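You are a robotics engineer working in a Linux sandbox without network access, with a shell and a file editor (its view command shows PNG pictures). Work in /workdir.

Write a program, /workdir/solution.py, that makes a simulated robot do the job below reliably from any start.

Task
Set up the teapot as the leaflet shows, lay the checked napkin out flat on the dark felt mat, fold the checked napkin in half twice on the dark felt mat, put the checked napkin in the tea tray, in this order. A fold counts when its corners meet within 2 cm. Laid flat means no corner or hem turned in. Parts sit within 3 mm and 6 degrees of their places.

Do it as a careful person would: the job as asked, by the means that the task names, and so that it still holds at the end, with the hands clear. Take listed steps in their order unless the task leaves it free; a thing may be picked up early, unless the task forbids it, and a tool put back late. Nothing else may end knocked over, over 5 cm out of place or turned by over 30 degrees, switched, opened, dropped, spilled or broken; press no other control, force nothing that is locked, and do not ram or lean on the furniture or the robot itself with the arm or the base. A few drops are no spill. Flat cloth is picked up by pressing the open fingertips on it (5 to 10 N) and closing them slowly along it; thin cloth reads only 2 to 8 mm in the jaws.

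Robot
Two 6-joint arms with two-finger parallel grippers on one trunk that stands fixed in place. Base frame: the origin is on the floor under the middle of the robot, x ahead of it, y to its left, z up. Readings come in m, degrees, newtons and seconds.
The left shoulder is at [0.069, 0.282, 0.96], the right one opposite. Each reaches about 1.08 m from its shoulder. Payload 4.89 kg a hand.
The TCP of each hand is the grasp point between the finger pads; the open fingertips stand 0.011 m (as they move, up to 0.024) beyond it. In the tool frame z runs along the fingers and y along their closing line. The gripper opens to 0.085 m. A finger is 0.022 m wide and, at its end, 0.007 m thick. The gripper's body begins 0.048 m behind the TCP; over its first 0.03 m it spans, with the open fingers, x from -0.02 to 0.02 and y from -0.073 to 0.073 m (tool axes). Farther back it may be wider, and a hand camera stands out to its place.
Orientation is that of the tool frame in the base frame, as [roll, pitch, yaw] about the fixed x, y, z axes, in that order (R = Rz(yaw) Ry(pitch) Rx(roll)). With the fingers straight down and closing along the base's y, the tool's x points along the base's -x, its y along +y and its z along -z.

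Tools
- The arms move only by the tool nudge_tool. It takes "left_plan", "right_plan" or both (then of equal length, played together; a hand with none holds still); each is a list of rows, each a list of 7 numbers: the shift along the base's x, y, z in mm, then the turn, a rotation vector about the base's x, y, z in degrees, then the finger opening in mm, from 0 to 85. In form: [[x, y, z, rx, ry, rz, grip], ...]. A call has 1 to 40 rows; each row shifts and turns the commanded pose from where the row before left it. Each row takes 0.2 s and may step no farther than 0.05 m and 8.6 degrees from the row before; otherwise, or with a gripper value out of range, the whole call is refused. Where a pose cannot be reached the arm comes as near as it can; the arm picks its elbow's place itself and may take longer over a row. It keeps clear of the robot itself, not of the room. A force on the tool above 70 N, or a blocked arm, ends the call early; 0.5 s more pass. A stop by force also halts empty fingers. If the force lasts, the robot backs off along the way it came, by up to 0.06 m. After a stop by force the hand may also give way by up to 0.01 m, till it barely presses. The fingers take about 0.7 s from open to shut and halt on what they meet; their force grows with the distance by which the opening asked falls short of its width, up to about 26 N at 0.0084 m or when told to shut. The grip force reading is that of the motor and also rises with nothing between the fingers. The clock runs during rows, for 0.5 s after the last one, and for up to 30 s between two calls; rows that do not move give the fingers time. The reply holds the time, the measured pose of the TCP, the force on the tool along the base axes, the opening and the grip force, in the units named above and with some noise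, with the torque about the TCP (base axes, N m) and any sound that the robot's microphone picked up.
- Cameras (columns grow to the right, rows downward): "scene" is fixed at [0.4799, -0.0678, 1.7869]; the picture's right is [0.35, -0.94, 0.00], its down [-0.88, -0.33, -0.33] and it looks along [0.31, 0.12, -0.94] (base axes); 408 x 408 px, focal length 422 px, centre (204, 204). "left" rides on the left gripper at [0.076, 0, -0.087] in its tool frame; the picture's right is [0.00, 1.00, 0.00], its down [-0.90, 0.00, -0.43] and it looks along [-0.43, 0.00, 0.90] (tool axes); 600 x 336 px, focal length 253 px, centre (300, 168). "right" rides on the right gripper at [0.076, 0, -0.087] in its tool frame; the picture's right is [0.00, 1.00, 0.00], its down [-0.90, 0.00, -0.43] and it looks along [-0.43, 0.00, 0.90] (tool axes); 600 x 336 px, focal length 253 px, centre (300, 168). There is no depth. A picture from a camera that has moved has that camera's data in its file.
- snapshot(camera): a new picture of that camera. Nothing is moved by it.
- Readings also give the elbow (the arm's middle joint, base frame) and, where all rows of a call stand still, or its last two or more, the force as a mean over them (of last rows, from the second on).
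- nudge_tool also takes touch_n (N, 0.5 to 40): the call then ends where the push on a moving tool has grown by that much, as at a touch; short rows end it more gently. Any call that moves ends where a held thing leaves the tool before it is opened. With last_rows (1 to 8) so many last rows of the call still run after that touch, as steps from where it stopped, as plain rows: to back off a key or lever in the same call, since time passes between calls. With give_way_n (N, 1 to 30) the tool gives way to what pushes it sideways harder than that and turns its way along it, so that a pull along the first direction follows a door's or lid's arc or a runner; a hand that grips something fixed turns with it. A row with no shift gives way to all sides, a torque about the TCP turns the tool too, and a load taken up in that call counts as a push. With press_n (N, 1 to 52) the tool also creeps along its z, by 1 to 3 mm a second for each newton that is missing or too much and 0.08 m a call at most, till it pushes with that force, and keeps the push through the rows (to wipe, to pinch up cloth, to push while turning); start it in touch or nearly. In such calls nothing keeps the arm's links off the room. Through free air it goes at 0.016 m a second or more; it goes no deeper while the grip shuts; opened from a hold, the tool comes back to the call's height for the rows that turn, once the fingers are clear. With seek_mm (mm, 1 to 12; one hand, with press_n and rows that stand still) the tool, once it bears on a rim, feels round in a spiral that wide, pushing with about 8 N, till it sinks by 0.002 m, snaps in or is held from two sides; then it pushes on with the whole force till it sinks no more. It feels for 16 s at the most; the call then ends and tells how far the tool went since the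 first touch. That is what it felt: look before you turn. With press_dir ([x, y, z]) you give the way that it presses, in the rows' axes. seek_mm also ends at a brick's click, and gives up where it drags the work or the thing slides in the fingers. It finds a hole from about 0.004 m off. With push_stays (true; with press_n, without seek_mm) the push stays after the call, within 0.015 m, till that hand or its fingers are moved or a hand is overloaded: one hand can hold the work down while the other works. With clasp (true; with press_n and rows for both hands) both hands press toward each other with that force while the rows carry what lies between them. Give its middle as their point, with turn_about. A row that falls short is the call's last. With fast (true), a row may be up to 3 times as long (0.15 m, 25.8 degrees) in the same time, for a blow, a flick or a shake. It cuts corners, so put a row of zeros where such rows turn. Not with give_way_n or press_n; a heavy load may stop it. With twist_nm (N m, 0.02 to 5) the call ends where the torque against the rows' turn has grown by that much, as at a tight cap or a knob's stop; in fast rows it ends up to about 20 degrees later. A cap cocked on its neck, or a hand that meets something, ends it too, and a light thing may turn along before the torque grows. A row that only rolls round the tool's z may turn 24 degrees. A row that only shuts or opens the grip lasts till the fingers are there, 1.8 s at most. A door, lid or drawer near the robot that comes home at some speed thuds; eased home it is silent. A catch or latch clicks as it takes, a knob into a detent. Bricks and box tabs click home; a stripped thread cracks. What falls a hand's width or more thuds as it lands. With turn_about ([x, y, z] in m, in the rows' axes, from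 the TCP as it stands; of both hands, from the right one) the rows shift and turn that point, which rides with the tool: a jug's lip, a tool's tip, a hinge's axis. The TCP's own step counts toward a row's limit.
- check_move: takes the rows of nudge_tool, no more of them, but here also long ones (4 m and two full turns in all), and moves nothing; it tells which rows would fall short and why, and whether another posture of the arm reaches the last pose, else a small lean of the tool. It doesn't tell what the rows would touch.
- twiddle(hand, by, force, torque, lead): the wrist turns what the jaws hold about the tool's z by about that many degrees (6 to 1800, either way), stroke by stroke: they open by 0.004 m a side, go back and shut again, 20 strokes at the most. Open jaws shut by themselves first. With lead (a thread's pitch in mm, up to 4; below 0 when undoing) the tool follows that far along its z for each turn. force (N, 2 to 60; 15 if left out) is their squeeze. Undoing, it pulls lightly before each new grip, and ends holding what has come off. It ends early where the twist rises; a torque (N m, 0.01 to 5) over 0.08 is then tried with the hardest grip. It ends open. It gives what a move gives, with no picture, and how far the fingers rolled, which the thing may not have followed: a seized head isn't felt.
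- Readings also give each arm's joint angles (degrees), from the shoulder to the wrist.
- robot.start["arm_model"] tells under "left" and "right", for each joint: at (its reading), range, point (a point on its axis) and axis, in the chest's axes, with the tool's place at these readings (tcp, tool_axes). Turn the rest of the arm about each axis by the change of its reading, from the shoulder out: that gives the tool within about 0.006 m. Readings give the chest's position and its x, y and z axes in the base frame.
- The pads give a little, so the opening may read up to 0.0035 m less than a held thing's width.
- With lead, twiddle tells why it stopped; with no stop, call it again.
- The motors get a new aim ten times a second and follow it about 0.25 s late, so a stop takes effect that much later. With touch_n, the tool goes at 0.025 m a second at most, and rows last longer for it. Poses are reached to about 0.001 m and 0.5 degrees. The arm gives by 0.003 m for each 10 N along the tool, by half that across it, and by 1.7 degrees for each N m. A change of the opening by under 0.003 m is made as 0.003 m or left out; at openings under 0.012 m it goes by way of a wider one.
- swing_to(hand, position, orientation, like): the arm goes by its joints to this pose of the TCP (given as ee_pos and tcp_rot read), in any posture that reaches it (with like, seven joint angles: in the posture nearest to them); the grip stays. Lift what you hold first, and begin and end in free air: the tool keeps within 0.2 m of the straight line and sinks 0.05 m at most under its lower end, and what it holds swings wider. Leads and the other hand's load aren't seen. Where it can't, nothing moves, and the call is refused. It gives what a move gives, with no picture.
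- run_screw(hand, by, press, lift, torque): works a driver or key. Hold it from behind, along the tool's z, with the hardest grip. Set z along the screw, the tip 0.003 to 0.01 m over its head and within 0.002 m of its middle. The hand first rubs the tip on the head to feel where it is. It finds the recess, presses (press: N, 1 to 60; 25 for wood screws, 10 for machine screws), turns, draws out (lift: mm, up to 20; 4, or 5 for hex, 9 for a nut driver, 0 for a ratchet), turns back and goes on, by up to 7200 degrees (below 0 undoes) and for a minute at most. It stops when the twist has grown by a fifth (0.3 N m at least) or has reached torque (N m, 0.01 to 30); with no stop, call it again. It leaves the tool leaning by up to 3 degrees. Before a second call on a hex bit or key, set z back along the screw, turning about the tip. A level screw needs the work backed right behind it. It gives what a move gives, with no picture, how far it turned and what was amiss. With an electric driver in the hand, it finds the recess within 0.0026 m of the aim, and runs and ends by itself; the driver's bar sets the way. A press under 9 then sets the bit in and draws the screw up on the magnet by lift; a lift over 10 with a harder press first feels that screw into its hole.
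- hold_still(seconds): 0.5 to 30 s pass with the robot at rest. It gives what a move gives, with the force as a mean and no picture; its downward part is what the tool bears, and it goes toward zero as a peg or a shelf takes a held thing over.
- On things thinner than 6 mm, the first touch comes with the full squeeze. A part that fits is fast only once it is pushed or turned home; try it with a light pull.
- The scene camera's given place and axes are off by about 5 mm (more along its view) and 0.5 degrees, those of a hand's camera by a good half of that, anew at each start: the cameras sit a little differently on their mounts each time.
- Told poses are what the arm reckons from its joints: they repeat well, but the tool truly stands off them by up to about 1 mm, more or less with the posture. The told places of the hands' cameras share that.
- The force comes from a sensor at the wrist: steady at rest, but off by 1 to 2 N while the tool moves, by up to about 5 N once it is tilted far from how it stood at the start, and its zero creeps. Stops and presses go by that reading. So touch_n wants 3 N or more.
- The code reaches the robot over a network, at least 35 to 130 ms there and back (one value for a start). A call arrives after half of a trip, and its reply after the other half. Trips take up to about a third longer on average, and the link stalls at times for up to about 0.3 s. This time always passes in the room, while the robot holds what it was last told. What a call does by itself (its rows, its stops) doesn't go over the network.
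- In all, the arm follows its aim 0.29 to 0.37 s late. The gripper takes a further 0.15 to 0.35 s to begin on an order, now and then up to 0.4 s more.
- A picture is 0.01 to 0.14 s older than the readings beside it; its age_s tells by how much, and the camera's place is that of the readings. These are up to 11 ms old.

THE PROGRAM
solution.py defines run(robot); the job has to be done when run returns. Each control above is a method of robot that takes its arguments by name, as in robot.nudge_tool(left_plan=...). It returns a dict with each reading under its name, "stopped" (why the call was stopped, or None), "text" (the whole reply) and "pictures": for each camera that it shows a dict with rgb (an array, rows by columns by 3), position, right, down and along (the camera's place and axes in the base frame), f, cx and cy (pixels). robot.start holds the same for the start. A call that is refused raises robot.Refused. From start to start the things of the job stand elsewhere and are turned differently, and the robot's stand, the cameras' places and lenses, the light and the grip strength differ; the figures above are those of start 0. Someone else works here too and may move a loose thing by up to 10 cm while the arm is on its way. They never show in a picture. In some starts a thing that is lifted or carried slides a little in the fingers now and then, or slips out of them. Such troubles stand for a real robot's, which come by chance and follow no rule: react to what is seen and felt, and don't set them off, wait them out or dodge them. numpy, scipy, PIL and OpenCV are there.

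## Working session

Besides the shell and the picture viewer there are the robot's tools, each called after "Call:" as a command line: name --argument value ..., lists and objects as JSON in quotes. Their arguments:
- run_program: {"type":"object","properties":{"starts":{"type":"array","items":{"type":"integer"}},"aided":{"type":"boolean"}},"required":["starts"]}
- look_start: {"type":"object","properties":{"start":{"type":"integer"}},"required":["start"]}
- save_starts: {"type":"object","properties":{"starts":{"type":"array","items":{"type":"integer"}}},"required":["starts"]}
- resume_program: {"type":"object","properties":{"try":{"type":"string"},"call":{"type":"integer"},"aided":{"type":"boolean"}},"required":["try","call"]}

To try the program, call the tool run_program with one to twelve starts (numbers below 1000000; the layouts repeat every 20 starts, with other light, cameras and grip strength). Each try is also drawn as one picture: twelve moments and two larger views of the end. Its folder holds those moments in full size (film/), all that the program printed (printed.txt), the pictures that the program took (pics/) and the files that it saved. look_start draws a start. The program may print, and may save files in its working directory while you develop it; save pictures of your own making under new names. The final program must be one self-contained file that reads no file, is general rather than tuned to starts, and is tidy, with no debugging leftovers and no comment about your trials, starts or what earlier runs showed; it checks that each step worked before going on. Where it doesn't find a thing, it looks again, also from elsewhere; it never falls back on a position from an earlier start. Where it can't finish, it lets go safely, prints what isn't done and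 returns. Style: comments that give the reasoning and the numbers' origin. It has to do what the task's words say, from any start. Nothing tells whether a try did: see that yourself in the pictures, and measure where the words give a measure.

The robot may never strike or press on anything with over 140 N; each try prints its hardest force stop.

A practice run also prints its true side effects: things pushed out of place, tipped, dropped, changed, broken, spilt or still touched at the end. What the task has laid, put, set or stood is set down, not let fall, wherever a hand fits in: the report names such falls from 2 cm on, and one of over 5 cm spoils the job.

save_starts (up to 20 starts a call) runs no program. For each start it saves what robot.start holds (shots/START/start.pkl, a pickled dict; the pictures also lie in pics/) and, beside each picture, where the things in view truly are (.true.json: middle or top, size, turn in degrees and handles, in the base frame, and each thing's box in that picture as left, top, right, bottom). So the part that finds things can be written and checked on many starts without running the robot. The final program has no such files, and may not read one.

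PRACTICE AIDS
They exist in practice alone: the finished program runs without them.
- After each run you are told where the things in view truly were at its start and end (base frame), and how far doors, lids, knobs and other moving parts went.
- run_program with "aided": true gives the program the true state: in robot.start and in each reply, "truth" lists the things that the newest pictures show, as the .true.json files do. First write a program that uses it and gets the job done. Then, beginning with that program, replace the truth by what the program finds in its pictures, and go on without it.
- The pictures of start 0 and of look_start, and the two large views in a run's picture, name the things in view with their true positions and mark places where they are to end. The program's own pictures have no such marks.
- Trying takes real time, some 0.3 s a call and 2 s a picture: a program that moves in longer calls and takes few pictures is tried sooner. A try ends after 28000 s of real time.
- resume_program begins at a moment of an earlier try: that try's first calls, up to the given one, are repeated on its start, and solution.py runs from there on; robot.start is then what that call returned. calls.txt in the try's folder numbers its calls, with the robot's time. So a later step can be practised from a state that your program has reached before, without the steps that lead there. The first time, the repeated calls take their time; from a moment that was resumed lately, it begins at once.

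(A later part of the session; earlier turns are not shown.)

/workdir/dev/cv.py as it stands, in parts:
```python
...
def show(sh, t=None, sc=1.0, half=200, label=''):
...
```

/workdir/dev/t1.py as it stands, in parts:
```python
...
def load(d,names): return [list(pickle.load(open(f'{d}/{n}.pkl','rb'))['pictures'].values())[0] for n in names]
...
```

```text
truly, at the start (base frame, m): tealight glass middle [0.715, -0.113, 0.749], turned 80.0 degrees; tealight middle [0.657, -0.196, 0.751], turned 58.0 degrees; warmer cross middle [0.716, 0.099, 0.75], turned -143.0 degrees; teapot middle [0.931, 0.011, 0.781], turned 115.0 degrees; tea infuser middle [0.927, -0.154, 0.773], turned 3.0 degrees; teapot lid middle [0.842, -0.15, 0.759], turned 177.0 degrees; checked napkin middle [0.847, 0.278, 0.756], its own corners [[0.785, 0.392, 0.741], [0.798, 0.27, 0.743], [0.857, 0.138, 0.745], [0.923, 0.351, 0.741]], 38% lying open; dark felt mat top [0.828, -0.03, 0.743], turned 180.0 degrees; tea tray top [0.843, -0.36, 0.746], turned 180.0 degrees
truly, at the end (base frame, m): warmer cross middle [0.971, -0.361, 0.789], turned 180.0 degrees; teapot middle [0.971, -0.359, 0.834], turned -90.0 degrees; tea infuser middle [0.971, -0.36, 0.852], turned -11.0 degrees; teapot lid middle [0.972, -0.36, 0.891], turned 161.0 degrees; checked napkin middle [0.775, -0.359, 0.75], its own corners [[0.704, -0.302, 0.747], [0.708, -0.297, 0.747], [0.711, -0.3, 0.751], [0.71, -0.299, 0.747]], 26% lying open; dark felt mat top [0.828, -0.03, 0.743], turned 180.0 degrees; tea tray top [0.843, -0.36, 0.746], turned 180.0 degrees
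.95), np.float64(0.92)] 0
30touch t 496.6 open 1.0 K [[665, 95, 749], [697, -177, 754], [967, -149, 744], [940, 123, 744]] tips [[804, 92, 746], [830, -147, 748]] w [45.2, 45.2]
shut [('left', 2.0, 30.5), ('right', 2.0, 38.4)]
32drape t 512.3 open 0.16 K [[775, 162, 770], [980, -8, 774], [995, 3, 780], [788, 184, 777]] tips [[793, 163, 891], [979, 12, 893]] w [2.0, 2.0]
33look t 529.5 open 0.53 top 0.75 K [[746, 130, 744], [959, -39, 744], [958, -42, 746], [743, 132, 744]] near 4.0 all 277.0
34look t 539.3 open 0.53 top 0.75 K [[746, 130, 744], [959, -39, 744], [958, -42, 746], [743, 132, 744]] near 4.0 all 277.0
folded? [0.1405 0.2808] 0.498 51.206 [ 0.8093 -0.0085  0.7458]
35drag t 548.4 open 0.52 K [[746, 126, 744], [956, -40, 744], [950, -44, 746], [745, 123, 745]] tips [[420, 450, 986], [780, -46, 746]] w [16.0, 70.6]
36close t 552.4 open 0.52 top 0.753 K [[746, 126, 744], [956, -40, 744], [950, -45, 746], [744, 124, 745]] near 8.0 all 268.0
edge right [-3.1878 -3.0124 -2.7943]
37close t 558.8 open 0.52 top 0.753 K [[746, 126, 744], [956, -40, 744], [950, -45, 746], [744, 124, 745]] near 8.0 all 268.0
edge left [3.7757 4.5221 5.7038]
38touch t 562.7 open 0.52 K [[746, 126, 744], [956, -40, 744], [950, -45, 746], [744, 124, 745]] tips [[844, 35, 748], [771, -57, 750]] w [48.0, 48.4]
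shut [('right', 2.0, 4.5), ('left', 2.7, 36.1)]
40f2 t 574.8 open 0.46 K [[757, 116, 744], [946, -34, 744], [940, -39, 745], [755, 114, 744]] tips [[844, 35, 747], [771, -56, 749]] w [2.7, 2.0]
42drape t 580.7 open 0.12 K [[952, 1, 772], [963, -11, 771], [972, -13, 779], [940, -8, 771]] tips [[953, -8, 892], [953, -126, 893]] w [2.7, 2.0]
43look t 597.3 open 0.27 top 0.769 K [[894, 2, 744], [900, -4, 744], [895, -7, 748], [893, -8, 744]] near 8.0 all 10.0
folded? [0.143  0.1447] 0.249 0.75 [ 0.8301 -0.0711  0.7458]
44nip t 607.9 open 0.26 K [[894, 2, 744], [900, -4, 744], [895, -7, 748], [893, -8, 744]] tips [[420, 450, 987], [772, -52, 747]] w [16.0, 12.9]
shut [('right', 5.5, 7.6)]
45nip t 610.4 open 0.25 K [[894, 2, 744], [900, -5, 744], [894, -7, 748], [893, -8, 744]] tips [[420, 450, 987], [775, -52, 748]] w [16.0, 5.5]
46stow t 616.6 open 0.24 K [[717, -97, 744], [723, -93, 744], [724, -98, 748], [725, -97, 744]] tips [[420, 450, 987], [743, -213, 787]] w [16.0, 2.3]
47look t 628.3 open 0.26 top 0.776 K [[704, -302, 747], [708, -297, 747], [711, -300, 751], [710, -299, 747]] near 6.0 all 8.0
folded? [0.1403 0.143 ] 0.243 2.321 [ 0.779  -0.3636  0.7488]
ALL DONE 628.3

start 14: the program ran to its end; ended at 1253 s after 632 calls; force stops 0; side effects: wj napkin is still touched; picture: runs/065_start14/film.png
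truly, at the start (base frame, m): tealight glass middle [0.713, -0.223, 0.749], turned 45.0 degrees; tealight middle [0.983, -0.206, 0.751], turned -133.0 degrees; warmer cross middle [0.757, -0.084, 0.75], turned -16.0 degrees; teapot middle [0.962, -0.059, 0.781], turned -4.0 degrees; tea infuser middle [0.891, -0.208, 0.773], turned 111.0 degrees; teapot lid middle [0.87, 0.064, 0.759], turned -111.0 degrees; checked napkin middle [0.844, 0.24, 0.755], its own corners [[0.798, 0.345, 0.741], [0.814, 0.223, 0.741], [0.883, 0.107, 0.741], [0.896, 0.313, 0.741]], 36% lying open; dark felt mat top [0.828, -0.08, 0.743], turned 180.0 degrees; tea tray top [0.843, -0.41, 0.746], turned 180.0 degrees; tea tray middle [0.843, -0.41, 0.752], turned -90.0 degrees
truly, at the end (base frame, m): teapot middle [0.972, -0.41, 0.834], turned -90.0 degrees; tea infuser middle [0.972, -0.411, 0.852], turned 97.0 degrees; teapot lid middle [0.973, -0.411, 0.891], turned -142.0 degrees; checked napkin middle [0.756, 0.174, 0.753], its own corners [[0.74, 0.181, 0.741], [0.745, 0.294, 0.742], [0.732, 0.134, 0.746], [0.752, 0.042, 0.743]], 40% lying open; dark felt mat top [0.828, -0.08, 0.743], turned 180.0 degrees; tea tray top [0.843, -0.41, 0.746], turned 180.0 degrees; tea set leaflet middle [1.181, -0.088, 0.873], turned -90.0 degrees
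45], [730, 299, 784], [866, 153, 751]] tips [[743, 320, 756], [702, 72, 747]] w [2.0, 42.3]
shut [('right', 2.7, 21.4)]
100hang t 1085.3 open 0.19 K [[908, -249, 985], [932, -76, 912], [909, 32, 995], [953, -90, 825]] tips [[927, 62, 983], [927, -222, 983]] w [2.0, 2.7]
102hang t 1089.2 open 0.43 K [[661, -249, 765], [719, -72, 759], [668, 31, 776], [847, -93, 754]] tips [[679, 62, 756], [678, -222, 755]] w [2.0, 2.7]
104look t 1098.1 open 0.44 top 0.796 K [[661, -249, 765], [719, -75, 759], [667, 67, 796], [846, -94, 755]] near 184.0 all 318.0
105close t 1106.2 open 0.46 top 0.796 K [[672, -239, 765], [719, -75, 759], [668, 70, 796], [846, -94, 755]] near 171.0 all 311.0
106touch t 1110.6 open 0.46 K [[672, -239, 765], [719, -75, 759], [668, 70, 796], [846, -94, 755]] tips [[817, -89, 746], [689, -212, 755]] w [41.6, 2.7]
shut [('left', 0.0, 14.3)]
107close t 1124.4 open 0.54 top 0.776 K [[673, -239, 765], [731, -78, 761], [734, 119, 748], [851, -95, 754]] near 197.0 all 364.0
108touch t 1137.7 open 0.55 K [[673, -239, 765], [731, -78, 761], [734, 119, 748], [850, -95, 755]] tips [[809, -85, 747], [690, -212, 755]] w [50.0, 2.7]
shut [('left', 2.4, 5.0)]
109hang t 1160.6 open 0.16 K [[699, -191, 1067], [715, -118, 895], [742, -25, 876], [671, 15, 1055]] tips [[698, -3, 1054], [698, -158, 1055]] w [3.2, 2.7]
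111hang t 1165.3 open 0.4 K [[961, -191, 753], [750, -129, 744], [801, 10, 747], [928, 19, 777]] tips [[947, 2, 759], [947, -162, 756]] w [2.4, 2.4]
113look t 1181.0 open 0.43 top 0.786 K [[979, -160, 744], [751, -128, 744], [801, 12, 746], [909, 26, 786]] near 203.0 all 248.0
114look t 1189.1 open 0.43 top 0.786 K [[979, -160, 744], [751, -128, 744], [801, 12, 746], [909, 26, 786]] near 203.0 all 248.0
115close t 1198.8 open 0.43 top 0.786 K [[979, -160, 744], [751, -128, 744], [801, 12, 746], [909, 26, 786]] near 203.0 all 248.0
116touch t 1203.1 open 0.43 K [[979, -160, 744], [751, -128, 744], [801, 13, 745], [909, 26, 786]] tips [[776, -104, 746], [420, -450, 1000]] w [42.0, 85.3]
shut [('left', 2.0, 6.0)]
117look t 1231.0 open 0.42 top 0.782 K [[741, 187, 741], [748, 314, 741], [735, 139, 751], [743, 38, 744]] near 127.0 all 276.0
118close t 1237.3 open 0.41 top 0.779 K [[742, 186, 741], [745, 294, 744], [734, 140, 752], [743, 38, 744]] near 108.0 all 256.0
119touch t 1241.7 open 0.41 K [[742, 186, 741], [745, 294, 744], [734, 140, 752], [743, 38, 744]] tips [[744, 320, 758], [763, 59, 747]] w [2.0, 42.0]
shut [('right', 5.6, 2.2)]
STUCK TimeUp()

start 15: the program ran to its end; ended at 1157 s after 619 calls; force stops 0; side effects: none; picture: runs/065_start15/film.png
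truly, at the start (base frame, m): tealight glass middle [0.823, 0.168, 0.749], turned 99.0 degrees; tealight middle [0.924, -0.092, 0.751], turned -139.0 degrees; warmer cross middle [0.67, 0.049, 0.75], turned -171.0 degrees; teapot middle [0.916, 0.046, 0.781], turned 89.0 degrees; tea infuser middle [0.794, 0.083, 0.773], turned 12.0 degrees; teapot lid middle [0.716, -0.102, 0.759], turned -150.0 degrees; checked napkin middle [0.833, 0.335, 0.758], its own corners [[0.843, 0.445, 0.741], [0.804, 0.326, 0.743], [0.809, 0.24, 0.741], [0.897, 0.381, 0.741]], 30% lying open; dark felt mat top [0.828, 0.02, 0.743], turned 180.0 degrees; tea tray top [0.843, -0.31, 0.746], turned 180.0 degrees; tea tray middle [0.843, -0.31, 0.752], turned -90.0 degrees; tea warmer middle [0.971, -0.31, 0.768], turned -90.0 degrees
truly, at the end (base frame, m): warmer cross middle [0.972, -0.311, 0.789], turned 180.0 degrees; teapot middle [0.97, -0.31, 0.834], turned -90.0 degrees; tea infuser middle [0.971, -0.312, 0.852], turned -12.0 degrees; teapot lid middle [0.972, -0.311, 0.891], turned -169.0 degrees; checked napkin middle [0.771, -0.303, 0.75], its own corners [[0.701, -0.247, 0.747], [0.72, -0.259, 0.748], [0.705, -0.244, 0.753], [0.709, -0.241, 0.754]], 26% lying open; dark felt mat top [0.828, 0.02, 0.743], turned 180.0 degrees; tea tray top [0.843, -0.31, 0.746], turned 180.0 degrees
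.8, 70.0]
88close t 1027.6 open 0.52 top 0.758 K [[751, 174, 756], [748, 168, 754], [949, -5, 749], [950, -2, 750]] near 7.0 all 267.0
edge right [-5.0884 -4.8653 -4.6555]
89close t 1033.6 open 0.52 top 0.758 K [[751, 174, 756], [748, 168, 754], [949, -5, 749], [950, -2, 750]] near 7.0 all 267.0
edge left [6.0488 6.5147 7.2805]
90touch t 1038.2 open 0.52 K [[751, 174, 756], [748, 168, 754], [950, -5, 748], [951, -2, 749]] tips [[846, 79, 748], [769, -9, 745]] w [47.9, 47.9]
shut [('right', 2.8, 2.3), ('left', 2.5, 27.5)]
92f2no t 1052.2 open 0.45 K [[764, 164, 748], [760, 153, 747], [936, 1, 748], [939, 2, 748]] tips [[847, 79, 748], [770, -9, 746]] w [2.5, 2.8]
94drag t 1071.4 open 0.45 K [[765, 162, 751], [757, 151, 748], [937, 0, 749], [937, 2, 749]] tips [[419, 450, 987], [783, 8, 744]] w [48.7, 70.3]
95close t 1075.8 open 0.45 top 0.766 K [[765, 162, 751], [757, 152, 748], [938, 0, 749], [938, 2, 749]] near 13.0 all 237.0
edge right [-10.5251  -9.3269  -8.0021]
96close t 1082.6 open 0.45 top 0.766 K [[765, 162, 751], [757, 152, 748], [938, 0, 749], [938, 2, 749]] near 13.0 all 237.0
edge left [14.1584 15.6575 16.9128]
97touch t 1087.3 open 0.45 K [[765, 162, 751], [757, 152, 748], [938, 0, 748], [938, 2, 748]] tips [[842, 73, 747], [765, -12, 746]] w [48.4, 47.9]
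shut [('right', 2.0, 28.7), ('left', 3.1, 27.9)]
99f2 t 1096.0 open 0.4 K [[782, 151, 752], [769, 143, 748], [926, 16, 747], [926, 18, 747]] tips [[841, 73, 747], [766, -11, 747]] w [3.1, 2.0]
101drape t 1102.5 open 0.12 K [[955, 46, 799], [955, 35, 792], [982, 38, 802], [967, 28, 795]] tips [[952, 24, 891], [952, -89, 890]] w [2.8, 2.0]
102look t 1120.0 open 0.26 top 0.764 K [[877, 39, 744], [873, 16, 752], [877, 41, 755], [880, 38, 757]] near 24.0 all 25.0
folded? [0.1457 0.1504] 0.264 96.937 [ 0.8252 -0.0335  0.7423]
103nip t 1131.7 open 0.26 K [[876, 38, 744], [873, 16, 753], [876, 40, 756], [879, 37, 760]] tips [[421, 449, 986], [762, -21, 745]] w [16.0, 13.2]
shut [('right', 4.5, 6.1)]
104nip t 1134.8 open 0.24 K [[874, 37, 744], [871, 15, 754], [874, 38, 758], [877, 36, 761]] tips [[421, 449, 986], [764, -21, 745]] w [16.0, 4.5]
105stow t 1141.1 open 0.24 K [[717, -47, 748], [733, -57, 753], [720, -46, 760], [724, -44, 761]] tips [[421, 449, 986], [736, -162, 784]] w [16.0, 3.9]
106look t 1154.0 open 0.26 top 0.767 K [[701, -247, 747], [720, -259, 748], [705, -244, 753], [709, -241, 754]] near 22.0 all 22.0
folded? [0.1454 0.1493] 0.258 92.635 [ 0.7747 -0.3077  0.7453]
ALL DONE 1154.0
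```

```bash
cd /workdir/runs; for s in 0 2 3 4 5 10 11 13 14 15; do echo "== $s: $(grep -E 'TEA DONE' 065_start$s/printed.txt)"; grep -E "again|REACH|lost|STUCK|ALL DONE" 065_start$s/printed.txt | cut -c1-150; done
```

```text
== 0: TEA DONE 300.2
REACH left [np.float64(0.021), np.float64(-0.003), np.float64(0.005)]
ALL DONE 1108.1
== 2: TEA DONE 293.5
ALL DONE 662.2
== 3: TEA DONE 319.1
lost None [0.0, 2.0]
starting on the napkin again: the napkin slipped
REACH left [np.float64(0.016), np.float64(-0.004), np.float64(0.004)]
lost stopped in row 5 (right hand): the held thing left the tool; the commanded pose is now the measured one [2.0, 0.3]
starting on the napkin again: the napkin slipped
lost None [0.8, 2.0]
starting on the napkin again: the napkin slipped
starting on the napkin again: a corner could not be pinched up
STUCK TimeUp()
== 4: TEA DONE 316.9
ALL DONE 689.9
== 5: TEA DONE 288.8
REACH left [np.float64(0.009), np.float64(-0.002), np.float64(0.005)]
STUCK Stuck('the napkin does not lie flat')
== 10: TEA DONE 269.6
starting on the napkin again: the folded napkin could not be taken up
REACH left [np.float64(0.002), np.float64(-0.003), np.float64(0.006)]
STUCK TimeUp()
== 11: TEA DONE 306.3
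REACH left [np.float64(0.005), np.float64(-0.006), np.float64(0.005)]
lost None [0.0, 85.3]
starting on the napkin again: the napkin slipped
REACH left [np.float64(0.009), np.float64(-0.006), np.float64(0.005)]
lost stopped in row 3 (left hand): the held thing left the tool; the commanded pose is now the measured one [0.0, 84.8]
starting on the napkin again: the napkin slipped
REACH left [np.float64(0.009), np.float64(-0.006), np.float64(0.005)]
STUCK TimeUp()
== 13: TEA DONE 281.6
ALL DONE 628.3
== 14: TEA DONE 252.9
lost None [0.0, 2.4]
starting on the napkin again: the napkin slipped
lost stopped in row 3 (right hand): the held thing left the tool; the commanded pose is now the measured one [1.6, 0.0]
starting on the napkin again: the napkin slipped
REACH left [np.float64(0.011), np.float64(-0.008), np.float64(0.005)]
STUCK TimeUp()
== 15: TEA DONE 345.1
REACH left [np.float64(0.009), np.float64(-0.004), np.float64(0.006)]
ALL DONE 1154.0
```

```bash
cd /workdir/dev; cat mont.py; cat > show.sh <<'EOF'
#!/bin/bash
# show.sh run from to scale cols : montage of numbered pictures
cd /workdir/runs/$1
python /workdir/dev/mont.py /workdir/v/${6:-a}.png ${4:-0.7} ${5:-7} $(ls [0-9]*.png | awk -v a=$2 -v b=$3 '{n=$0+0; if (n>=a && n<=b) print n, $0}' | sort -n | cut -d' ' -f2)
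EOF
chmod +x show.sh; cat > log.sh <<'EOF'
#!/bin/bash
# log.sh run from to : compact log between numbered pictures
awk -v a=$2 -v b=$3 '/^[0-9]+[a-z]/{n=$1+0} n>=a && n<=b' /workdir/runs/$1/printed.txt | sed -E 's/np.float64\(([-0-9.]{1,5})[0-9]*\)/\1/g; s/array//g; s/, /,/g; s/ +/ /g' | grep -vE "${4:-^xxx}" | cut -c1-170
EOF
chmod +x log.sh; ./show.sh 065_start0 1 89 0.55 9; ./log.sh 065_start0 1 89 "touch|drag|smooth|close|hang" | cut -c1-130
```

```text
#!/usr/bin/env python3
"""mont.py out.png scale cols [-r] files..."""
import sys, cv2, numpy as np, os
out, sc, cols = sys.argv[1], float(sys.argv[2]), int(sys.argv[3])
fs = sys.argv[4:]; rot = '-r' in fs; fs=[f for f in fs if f!='-r']
ims=[]
for f in fs:
    im=cv2.imread(f)
    if rot and im.shape[1]==600: im=cv2.rotate(im,cv2.ROTATE_180)
    im=cv2.resize(im,None,fx=sc,fy=sc,interpolation=cv2.INTER_CUBIC if sc>1 else cv2.INTER_AREA)
    cv2.putText(im,os.path.basename(f)[:-4],(5,16),0,0.5,(0,255,255),1)
    ims.append(im)
H=max(i.shape[0] for i in ims); W=max(i.shape[1] for i in ims)
rows=(len(ims)+cols-1)//cols
M=np.zeros((rows*H,cols*W,3),np.uint8)
for k,i in enumerate(ims): M[k//cols*H:k//cols*H+i.shape[0],k%cols*W:k%cols*W+i.shape[1]]=i
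cv2.imwrite(out,M)
01look t 304.1 open 0.3 top 0.794 K [[720,490,741],[764,375,743],[844,320,784],[820,459,741]] near 105.0 all 215.0
shut [('left',2.0,25.4)]
04look t 340.4 open 0.34 top 0.795 K [[758,366,763],[693,156,746],[773,14,744],[725,135,765]] near 220.0 all 353.0
shut [('right',2.0,26.1)]
11look t 378.0 open 0.46 top 0.775 K [[679,246,768],[834,73,744],[677,-112,767],[854,67,744]] near 244.0 all 358.0
shut [('left',0.0,21.3)]
shut [('left',2.0,25.2)]
20look t 442.6 open 0.82 top 0.774 K [[743,241,747],[722,-17,757],[974,-45,756],[981,191,744]] near 254.0 all 368.0
flat? 0.798 0.232 0.032 True [0.96,0.0,0.67,0.0] 0
23look t 463.4 open 0.98 top 0.762 K [[667,241,744],[650,-24,762],[910,-65,748],[940,205,744]] near 272.0 all 391.0
flat? 0.968 0.264 0.007 False [0.97,0.0,0.94,0.91] 0
26look t 486.4 open 0.98 top 0.761 K [[703,235,744],[688,-27,761],[949,-68,747],[977,203,744]] near 272.0 all 390.0
flat? 0.966 0.265 0.009 True [0.97,0.0,0.94,0.92] 0
29look t 507.0 open 0.99 top 0.761 K [[672,239,744],[648,-26,761],[909,-74,747],[945,196,744]] near 272.0 all 393.0
flat? 0.975 0.265 0.006 False [0.96,0.0,0.96,0.93] 0
32look t 529.3 open 0.99 top 0.761 K [[703,228,744],[686,-33,761],[947,-79,747],[978,194,744]] near 275.0 all 392.0
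flat? 0.975 0.264 0.007 True [0.97,0.0,0.96,0.94] 0
35look t 548.9 open 1.0 top 0.761 K [[672,233,744],[644,-31,761],[904,-84,747],[946,187,744]] near 274.0 all 393.0
flat? 0.982 0.266 0.006 False [0.97,0.0,0.95,0.94] 0
38look t 571.3 open 1.0 top 0.761 K [[700,219,744],[684,-43,761],[945,-87,747],[976,185,744]] near 274.0 all 392.0
39look t 580.0 open 1.0 top 0.761 K [[700,219,744],[684,-43,761],[945,-87,747],[976,185,744]] near 274.0 all 392.0
shut [('left',2.0,3.7)]
42look t 616.6 open 0.29 top 0.773 K [[743,374,759],[706,118,760],[717,-13,745],[719,102,746]] near 259.0 all 388.0
shut [('right',4.1,8.7)]
49look t 656.6 open 0.42 top 0.777 K [[663,251,753],[829,56,744],[679,-113,766],[850,50,744]] near 256.0 all 365.0
shut [('left',0.7,16.7)]
shut [('left',2.0,22.1)]
58look t 735.6 open 0.42 top 0.785 K [[788,114,760],[744,24,755],[960,-38,752],[923,169,750]] near 210.0 all 230.0
59look t 744.0 open 0.42 top 0.785 K [[788,114,760],[744,24,755],[960,-38,752],[923,169,750]] near 210.0 all 230.0
shut [('left',2.0,26.0)]
REACH left [0.021,-0.00,0.005]
62look t 783.0 open 0.35 top 0.784 K [[715,211,762],[702,135,756],[770,192,744],[743,352,751]] near 144.0 all 221.0
shut [('right',2.0,12.7)]
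69look t 824.8 open 0.42 top 0.78 K [[774,78,751],[664,-52,745],[862,73,748],[681,175,756]] near 170.0 all 234.0
shut [('left',2.0,23.8)]
76look t 869.5 open 0.83 top 0.77 K [[726,-79,744],[955,-50,759],[978,181,750],[718,193,744]] near 260.0 all 362.0
flat? 0.814 0.231 0.024 True [0.95,0.95,0.0,0.61] 0
79look t 888.8 open 0.96 top 0.759 K [[690,-82,747],[947,-61,759],[954,192,744],[680,195,744]] near 274.0 all 381.0
flat? 0.942 0.262 0.011 True [0.96,0.97,0.94,0.85] 0
82look t 911.8 open 0.97 top 0.756 K [[704,-74,747],[969,-64,756],[975,198,744],[699,199,744]] near 273.0 all 384.0
flat? 0.966 0.27 0.009 True [0.95,0.97,0.95,0.87] 0
85look t 931.3 open 0.97 top 0.755 K [[692,-75,747],[958,-63,755],[962,198,744],[686,201,744]] near 276.0 all 384.0
flat? 0.969 0.27 0.006 True [0.96,0.97,0.96,0.89] 0
88look t 952.8 open 0.98 top 0.756 K [[704,-74,747],[969,-64,756],[975,200,744],[698,200,744]] near 274.0 all 385.0
flat? 0.973 0.274 0.008 True [0.96,0.97,0.95,0.87] 0
shut [('left',2.0,25.8),('right',2.0,19.6)]
```

View /workdir/v/a.png

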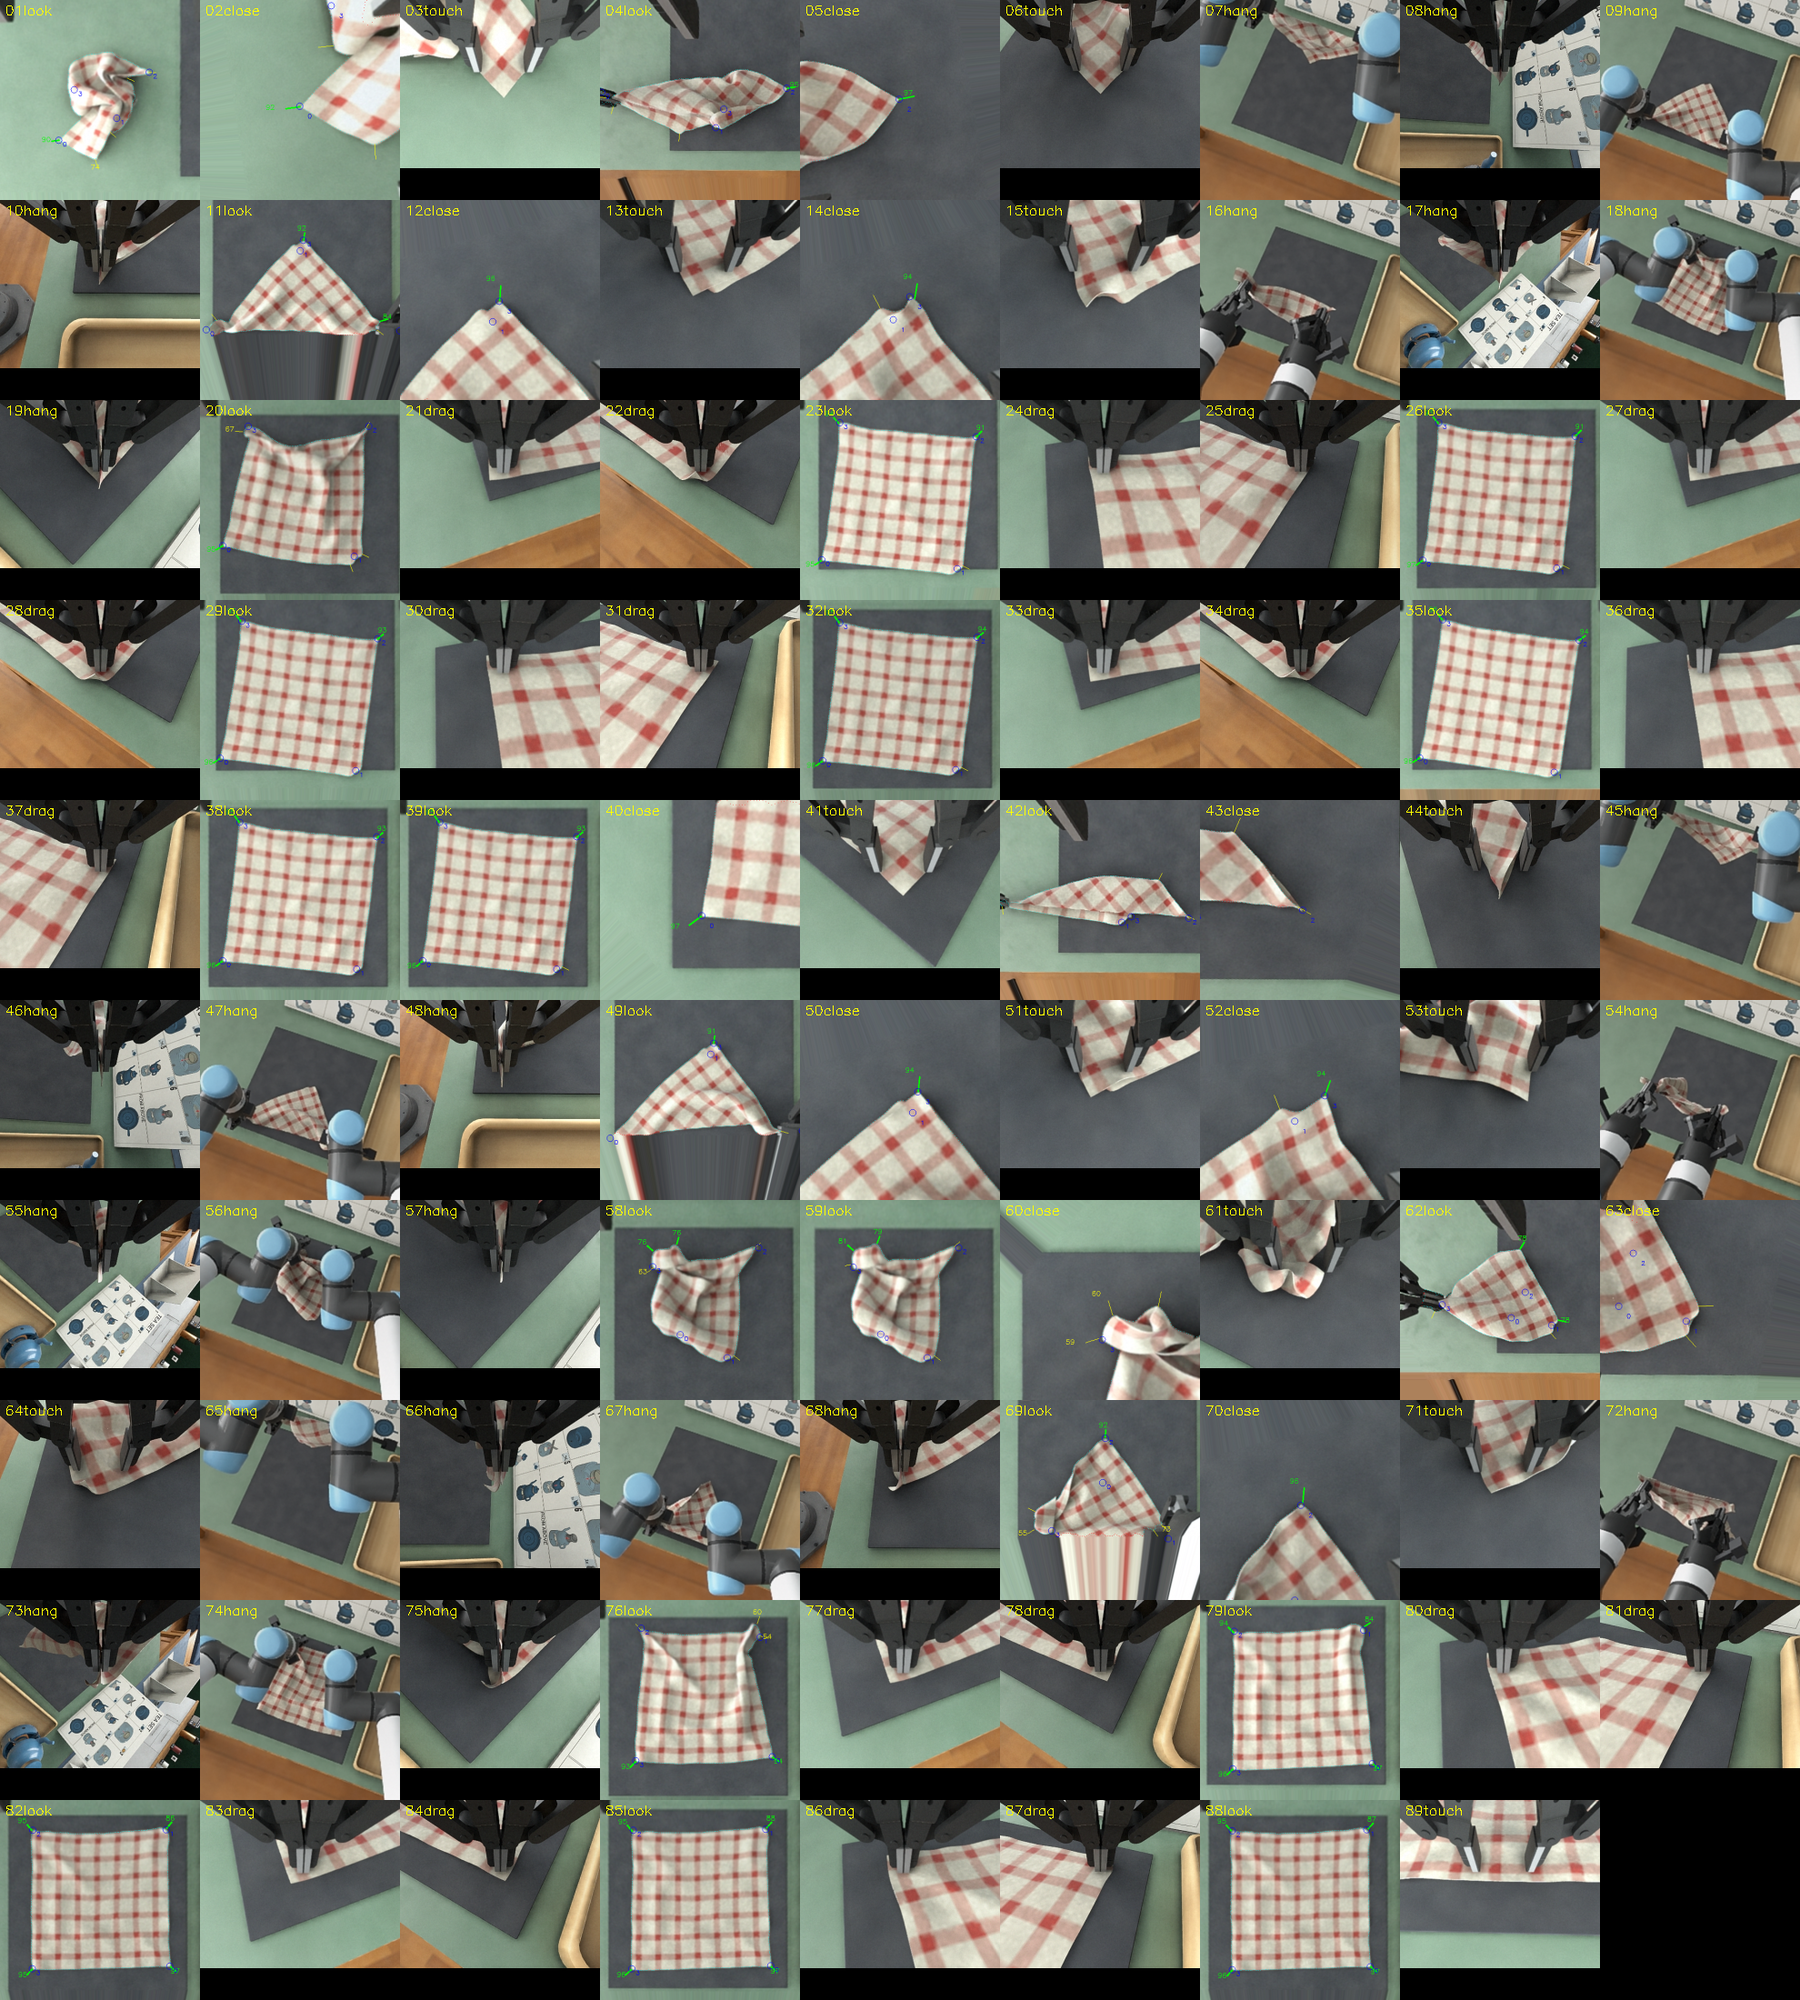

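```bash
cd /workdir/runs/065_start0; python - <<'EOF'
import cv2, numpy as np, pickle
ims=[]
for n in ("20look","23look","38look"):
    d=pickle.load(open(n+".pkl","rb")); im=d["rgb"][::-1,::-1,::-1]
    K=np.array(d["t"]["own_corners"])[1]; q=(K-d["cam"][0])@d["cam"][1]; p=q[:2]/q[2]*d["f"]+d["c"]; p=np.array([599,335])-p
    x,y=int(p[0]),int(p[1]); ims.append(cv2.resize(im[y-25:y+25,x-25:x+25],(400,400),interpolation=cv2.INTER_CUBIC))
for n in ("22drag","28drag","34drag"):
    ims.append(cv2.resize(cv2.imread(n+".png")[60:220,120:280],(400,400),interpolation=cv2.INTER_CUBIC))
cv2.imwrite("/workdir/v/a.png",np.vstack([np.hstack(ims[:3]),np.hstack(ims[3:])]))
EOF
/workdir/dev/log.sh 065_start0 11 24 | cut -c1-200
```

```text
11look t 378.0 open 0.46 top 0.775 K [[679,246,768],[834,73,744],[677,-112,767],[854,67,744]] near 244.0 all 358.0
12close t 386.3 open 0.45 top 0.775 K [[679,246,768],[834,73,744],[688,-102,767],[854,67,744]] near 234.0 all 348.0
13touch t 391.1 open 0.45 K [[679,246,768],[834,73,744],[688,-102,767],[854,67,744]] tips [[821,67,744],[690,-71,755]] w [42.5,2.0]
shut [('left',0.0,21.3)]
14close t 405.4 open 0.48 top 0.774 K [[690,256,753],[835,73,744],[688,-102,767],[858,57,747]] near 234.0 all 358.0
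15touch t 410.1 open 0.48 K [[690,256,754],[835,73,744],[688,-102,767],[858,56,747]] tips [[811,59,744],[690,-71,755]] w [50.3,2.0]
shut [('left',2.0,25.2)]
16hang t 422.8 open 0.19 K [[728,237,843],[705,-7,827],[699,-47,1075],[718,193,1067]] tips [[699,159,1050],[698,-22,1052]] w [2.0,2.0]
18hang t 427.9 open 0.81 K [[743,241,747],[722,-17,757],[963,-46,774],[979,190,755]] tips [[948,160,752],[948,-21,755]] w [2.0,2.0]
20look t 442.6 open 0.82 top 0.774 K [[743,241,747],[722,-17,757],[974,-45,756],[981,191,744]] near 254.0 all 368.0
flat? 0.798 0.232 0.032 True [0.96,0.0,0.67,0.0] 0
smooth -1 -3.747 0.046 [0.794 0.0938 0.7423] [([-0.0749, 0.002 ,-0. ]),([-0.0723,-0.0072, 0. ])] [0.960,0.0,0.673,0.0]
21drag t 454.7 open 0.99 K [[668,243,743],[650,-26,755],[910,-65,748],[940,205,744]] tips [[681,225,743],[665,-21,745]] w [0.0,0.0]
23look t 463.4 open 0.98 top 0.762 K [[667,241,744],[650,-24,762],[910,-65,748],[940,205,744]] near 272.0 all 391.0
flat? 0.968 0.264 0.007 False [0.97,0.0,0.94,0.91] 0
smooth 1 -5.655 0.014 [0.8274 0.0797 0.7423] [([ 0.0388,-0.0014, 0. ]),([ 0.0393,-0.0053,-0. ])] [0.965,0.0,0.942,0.913]
24drag t 476.4 open 0.98 K [[703,235,744],[688,-27,761],[951,-68,747],[977,203,744]] tips [[960,191,744],[935,-56,747]] w [0.0,0.0]
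```

View /workdir/v/a.png

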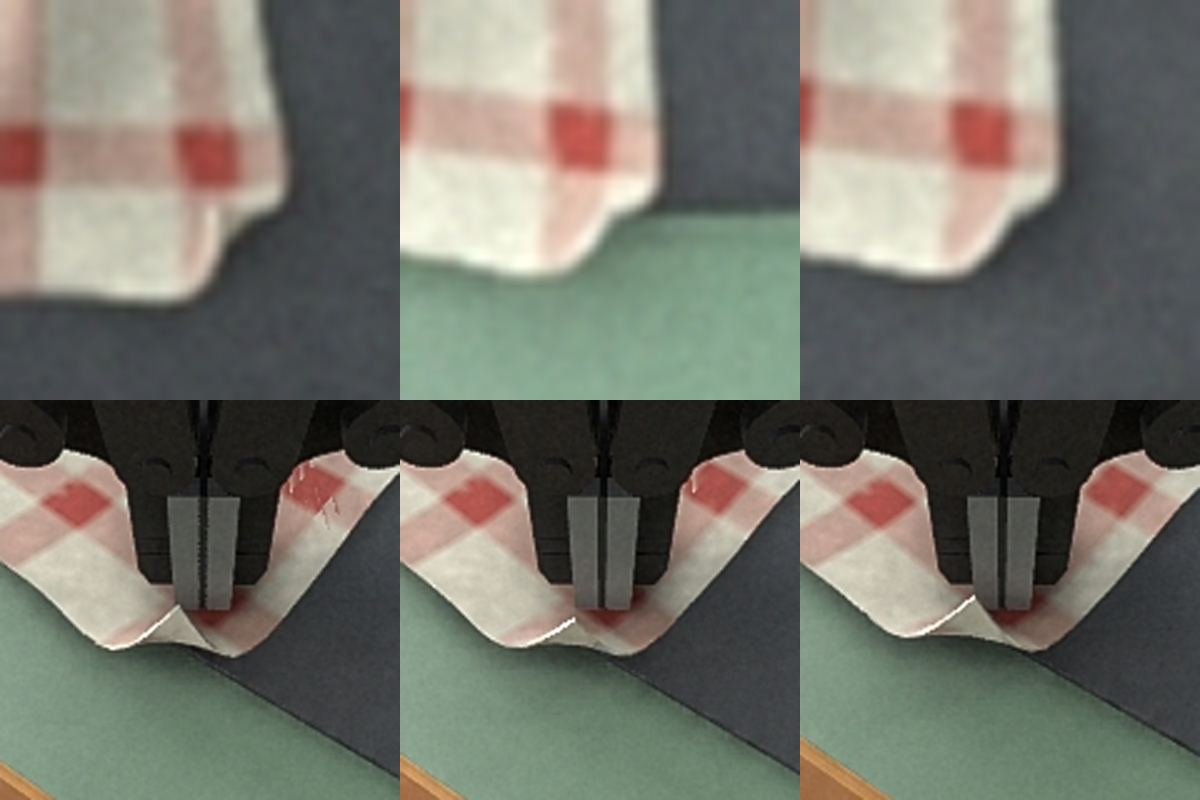

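```bash
cd /workdir/dev; cat > looks.sh <<'EOF'
#!/bin/bash
# looks.sh run pattern scale cols [out] [from] [to]
cd /workdir/runs/$1
python /workdir/dev/mont.py /workdir/v/${5:-a}.png ${3:-0.55} ${4:-9} $(ls [0-9]*.png | grep -E "$2" | awk -v a=${6:-0} -v b=${7:-999} '{n=$0+0; if (n>=a && n<=b) print n, $0}' | sort -n | cut -d' ' -f2)
EOF
chmod +x looks.sh; ./looks.sh 065_start3 "look|close|touch" 0.5 10; ./log.sh 065_start3 1 104 "touch|drag|smooth|close|flat" | sed -E 's/ (open|top) [0-9.]+//g; s/ near .*//' | cut -c1-150
```

```text
01look t 323.2 K [[750,406,741],[749,270,743],[795,205,741],[832,363,741]]
shut [('left',2.0,36.0)]
04look t 358.2 K [[744,371,776],[695,184,744],[760,3,744],[741,119,763]]
shut [('right',2.0,36.1)]
07hang t 388.9 K [[917,143,1009],[894,-20,804],[921,-213,990],[910,-43,873]] tips [[927,119,984],[928,-181,983]] w [2.0,2.0]
09hang t 393.1 K [[680,142,783],[836,-22,744],[676,-213,764],[788,-26,744]] tips [[679,118,755],[678,-181,754]] w [2.0,2.0]
11look t 402.8 K [[653,144,762],[836,-22,744],[677,-213,764],[788,-26,744]]
shut [('left',0.0,29.0)]
shut [('left',2.0,12.7)]
16hang t 451.5 K [[698,136,859],[695,-100,824],[697,-147,1075],[718,92,1031]] tips [[697,62,1053],[698,-123,1052]] w [2.0,2.0]
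18hang t 456.4 K [[838,100,755],[725,-86,757],[965,-147,773],[938,84,744]] tips [[948,62,755],[948,-124,753]] w [2.0,2.0]
20look t 471.1 K [[838,100,756],[725,-86,757],[972,-147,761],[937,84,744]]
23look t 492.4 K [[734,161,747],[647,-57,759],[900,-125,755],[923,87,744]]
26look t 514.3 K [[726,145,747],[710,-105,759],[971,-139,748],[978,104,744]]
29look t 533.3 K [[695,145,747],[669,-123,760],[934,-153,748],[963,106,744]]
32look t 557.0 K [[726,133,748],[707,-129,760],[972,-162,748],[996,106,744]]
35look t 576.5 K [[706,138,746],[677,-130,760],[942,-165,748],[976,97,744]]
38look t 599.0 K [[730,127,747],[708,-135,760],[973,-172,748],[1001,97,744]]
39look t 609.4 K [[730,127,747],[708,-135,760],[973,-172,748],[1001,97,744]]
shut [('left',2.0,11.6)]
42look t 652.6 K [[744,372,760],[716,151,743],[781,1,749],[680,112,751]]
shut [('right',2.0,24.2)]
45hang t 677.6 K [[925,149,995],[900,-30,824],[916,-212,1004],[911,-35,839]] tips [[928,118,983],[928,-182,982]] w [2.0,2.0]
47hang t 681.6 K [[680,149,768],[831,-33,744],[682,-211,777],[831,-31,746]] tips [[679,119,756],[679,-181,755]] w [2.0,2.0]
49look t 690.9 K [[667,149,767],[831,-33,744],[683,-211,777],[831,-32,746]]
shut [('left',2.0,0.1)]
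lost None [0.0,2.0]
starting on the napkin again: the napkin slipped
52look t 744.9 K [[696,152,755],[818,71,758],[743,-15,751],[837,128,757]]
shut [('left',2.0,36.2)]
55look t 779.0 K [[740,376,767],[771,222,753],[705,204,741],[801,243,745]]
shut [('right',5.3,6.0)]
58hang t 807.0 K [[917,69,999],[955,1,848],[932,-130,993],[968,9,850]] tips [[927,36,983],[928,-98,981]] w [2.0,2.0]
60hang t 811.0 K [[676,67,776],[811,28,765],[688,-128,762],[810,50,750]] tips [[678,35,756],[678,-97,754]] w [2.0,2.0]
62look t 819.5 K [[668,67,772],[812,26,765],[688,-128,762],[818,70,760]]
shut [('left',2.0,32.2)]
65hang t 845.6 K [[709,114,845],[723,51,1050],[701,-134,1082],[676,65,1095]] tips [[698,58,1054],[696,-119,1053]] w [2.0,2.0]
67hang t 850.4 K [[770,118,766],[967,42,753],[973,-133,773],[958,64,801]] tips [[949,57,756],[950,-120,754]] w [2.0,2.0]
69look t 865.2 K [[769,117,766],[967,40,753],[960,-145,744],[908,91,759]]
70look t 873.7 K [[769,117,766],[967,40,753],[960,-145,744],[908,91,759]]
shut [('left',2.0,35.9)]
REACH left [0.016,-0.00,0.004]
73look t 920.4 K [[616,149,745],[870,70,754],[703,166,742],[742,345,784]]
shut [('right',1.1,2.9)]
lost stopped in row 5 (right hand): the held thing left the tool; the commanded pose is now the measured one [2.0,0.3]
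starting on the napkin again: the napkin slipped
76look t 972.8 K [[678,35,745],[862,36,753],[700,94,762],[724,-3,745]]
shut [('left',4.8,9.8)]
79look t 1008.7 K [[743,255,744],[769,52,754],[691,71,744],[700,299,755]]
shut [('right',2.0,11.7)]
lost None [0.8,2.0]
starting on the napkin again: the napkin slipped
82look t 1065.8 K [[820,-8,753],[756,1,744],[763,8,744],[910,15,744]]
shut [('left',3.6,35.8)]
85look t 1100.1 K [[723,239,761],[698,326,748],[736,258,751],[830,160,741]]
starting on the napkin again: a corner could not be pinched up
86look t 1122.6 K [[722,223,759],[695,319,741],[734,240,748],[833,153,741]]
shut [('left',8.4,24.5)]
89look t 1160.2 K [[779,195,747],[690,38,744],[771,200,741],[764,345,741]]
shut [('right',2.8,17.1)]
92hang t 1189.5 K [[971,-26,829],[929,-206,992],[972,-29,828],[955,123,966]] tips [[929,115,983],[929,-177,982]] w [2.8,2.0]
94hang t 1193.8 K [[848,-33,744],[682,-206,762],[843,-14,745],[704,125,744]] tips [[678,113,756],[678,-176,755]] w [3.6,2.0]
96look t 1203.0 K [[847,-33,744],[682,-206,762],[843,-15,747],[692,128,751]]
shut [('left',2.0,35.8)]
99hang t 1228.4 K [[698,84,1080],[701,-140,1078],[748,-134,823],[733,104,831]] tips [[698,60,1055],[698,-122,1052]] w [2.0,2.0]
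101hang t 1233.2 K [[964,84,776],[967,-140,772],[782,-130,744],[719,95,744]] tips [[948,60,755],[948,-122,755]] w [2.0,2.0]
103look t 1248.2 K [[971,86,757],[972,-136,744],[783,-130,744],[719,95,744]]
STUCK TimeUp()
```

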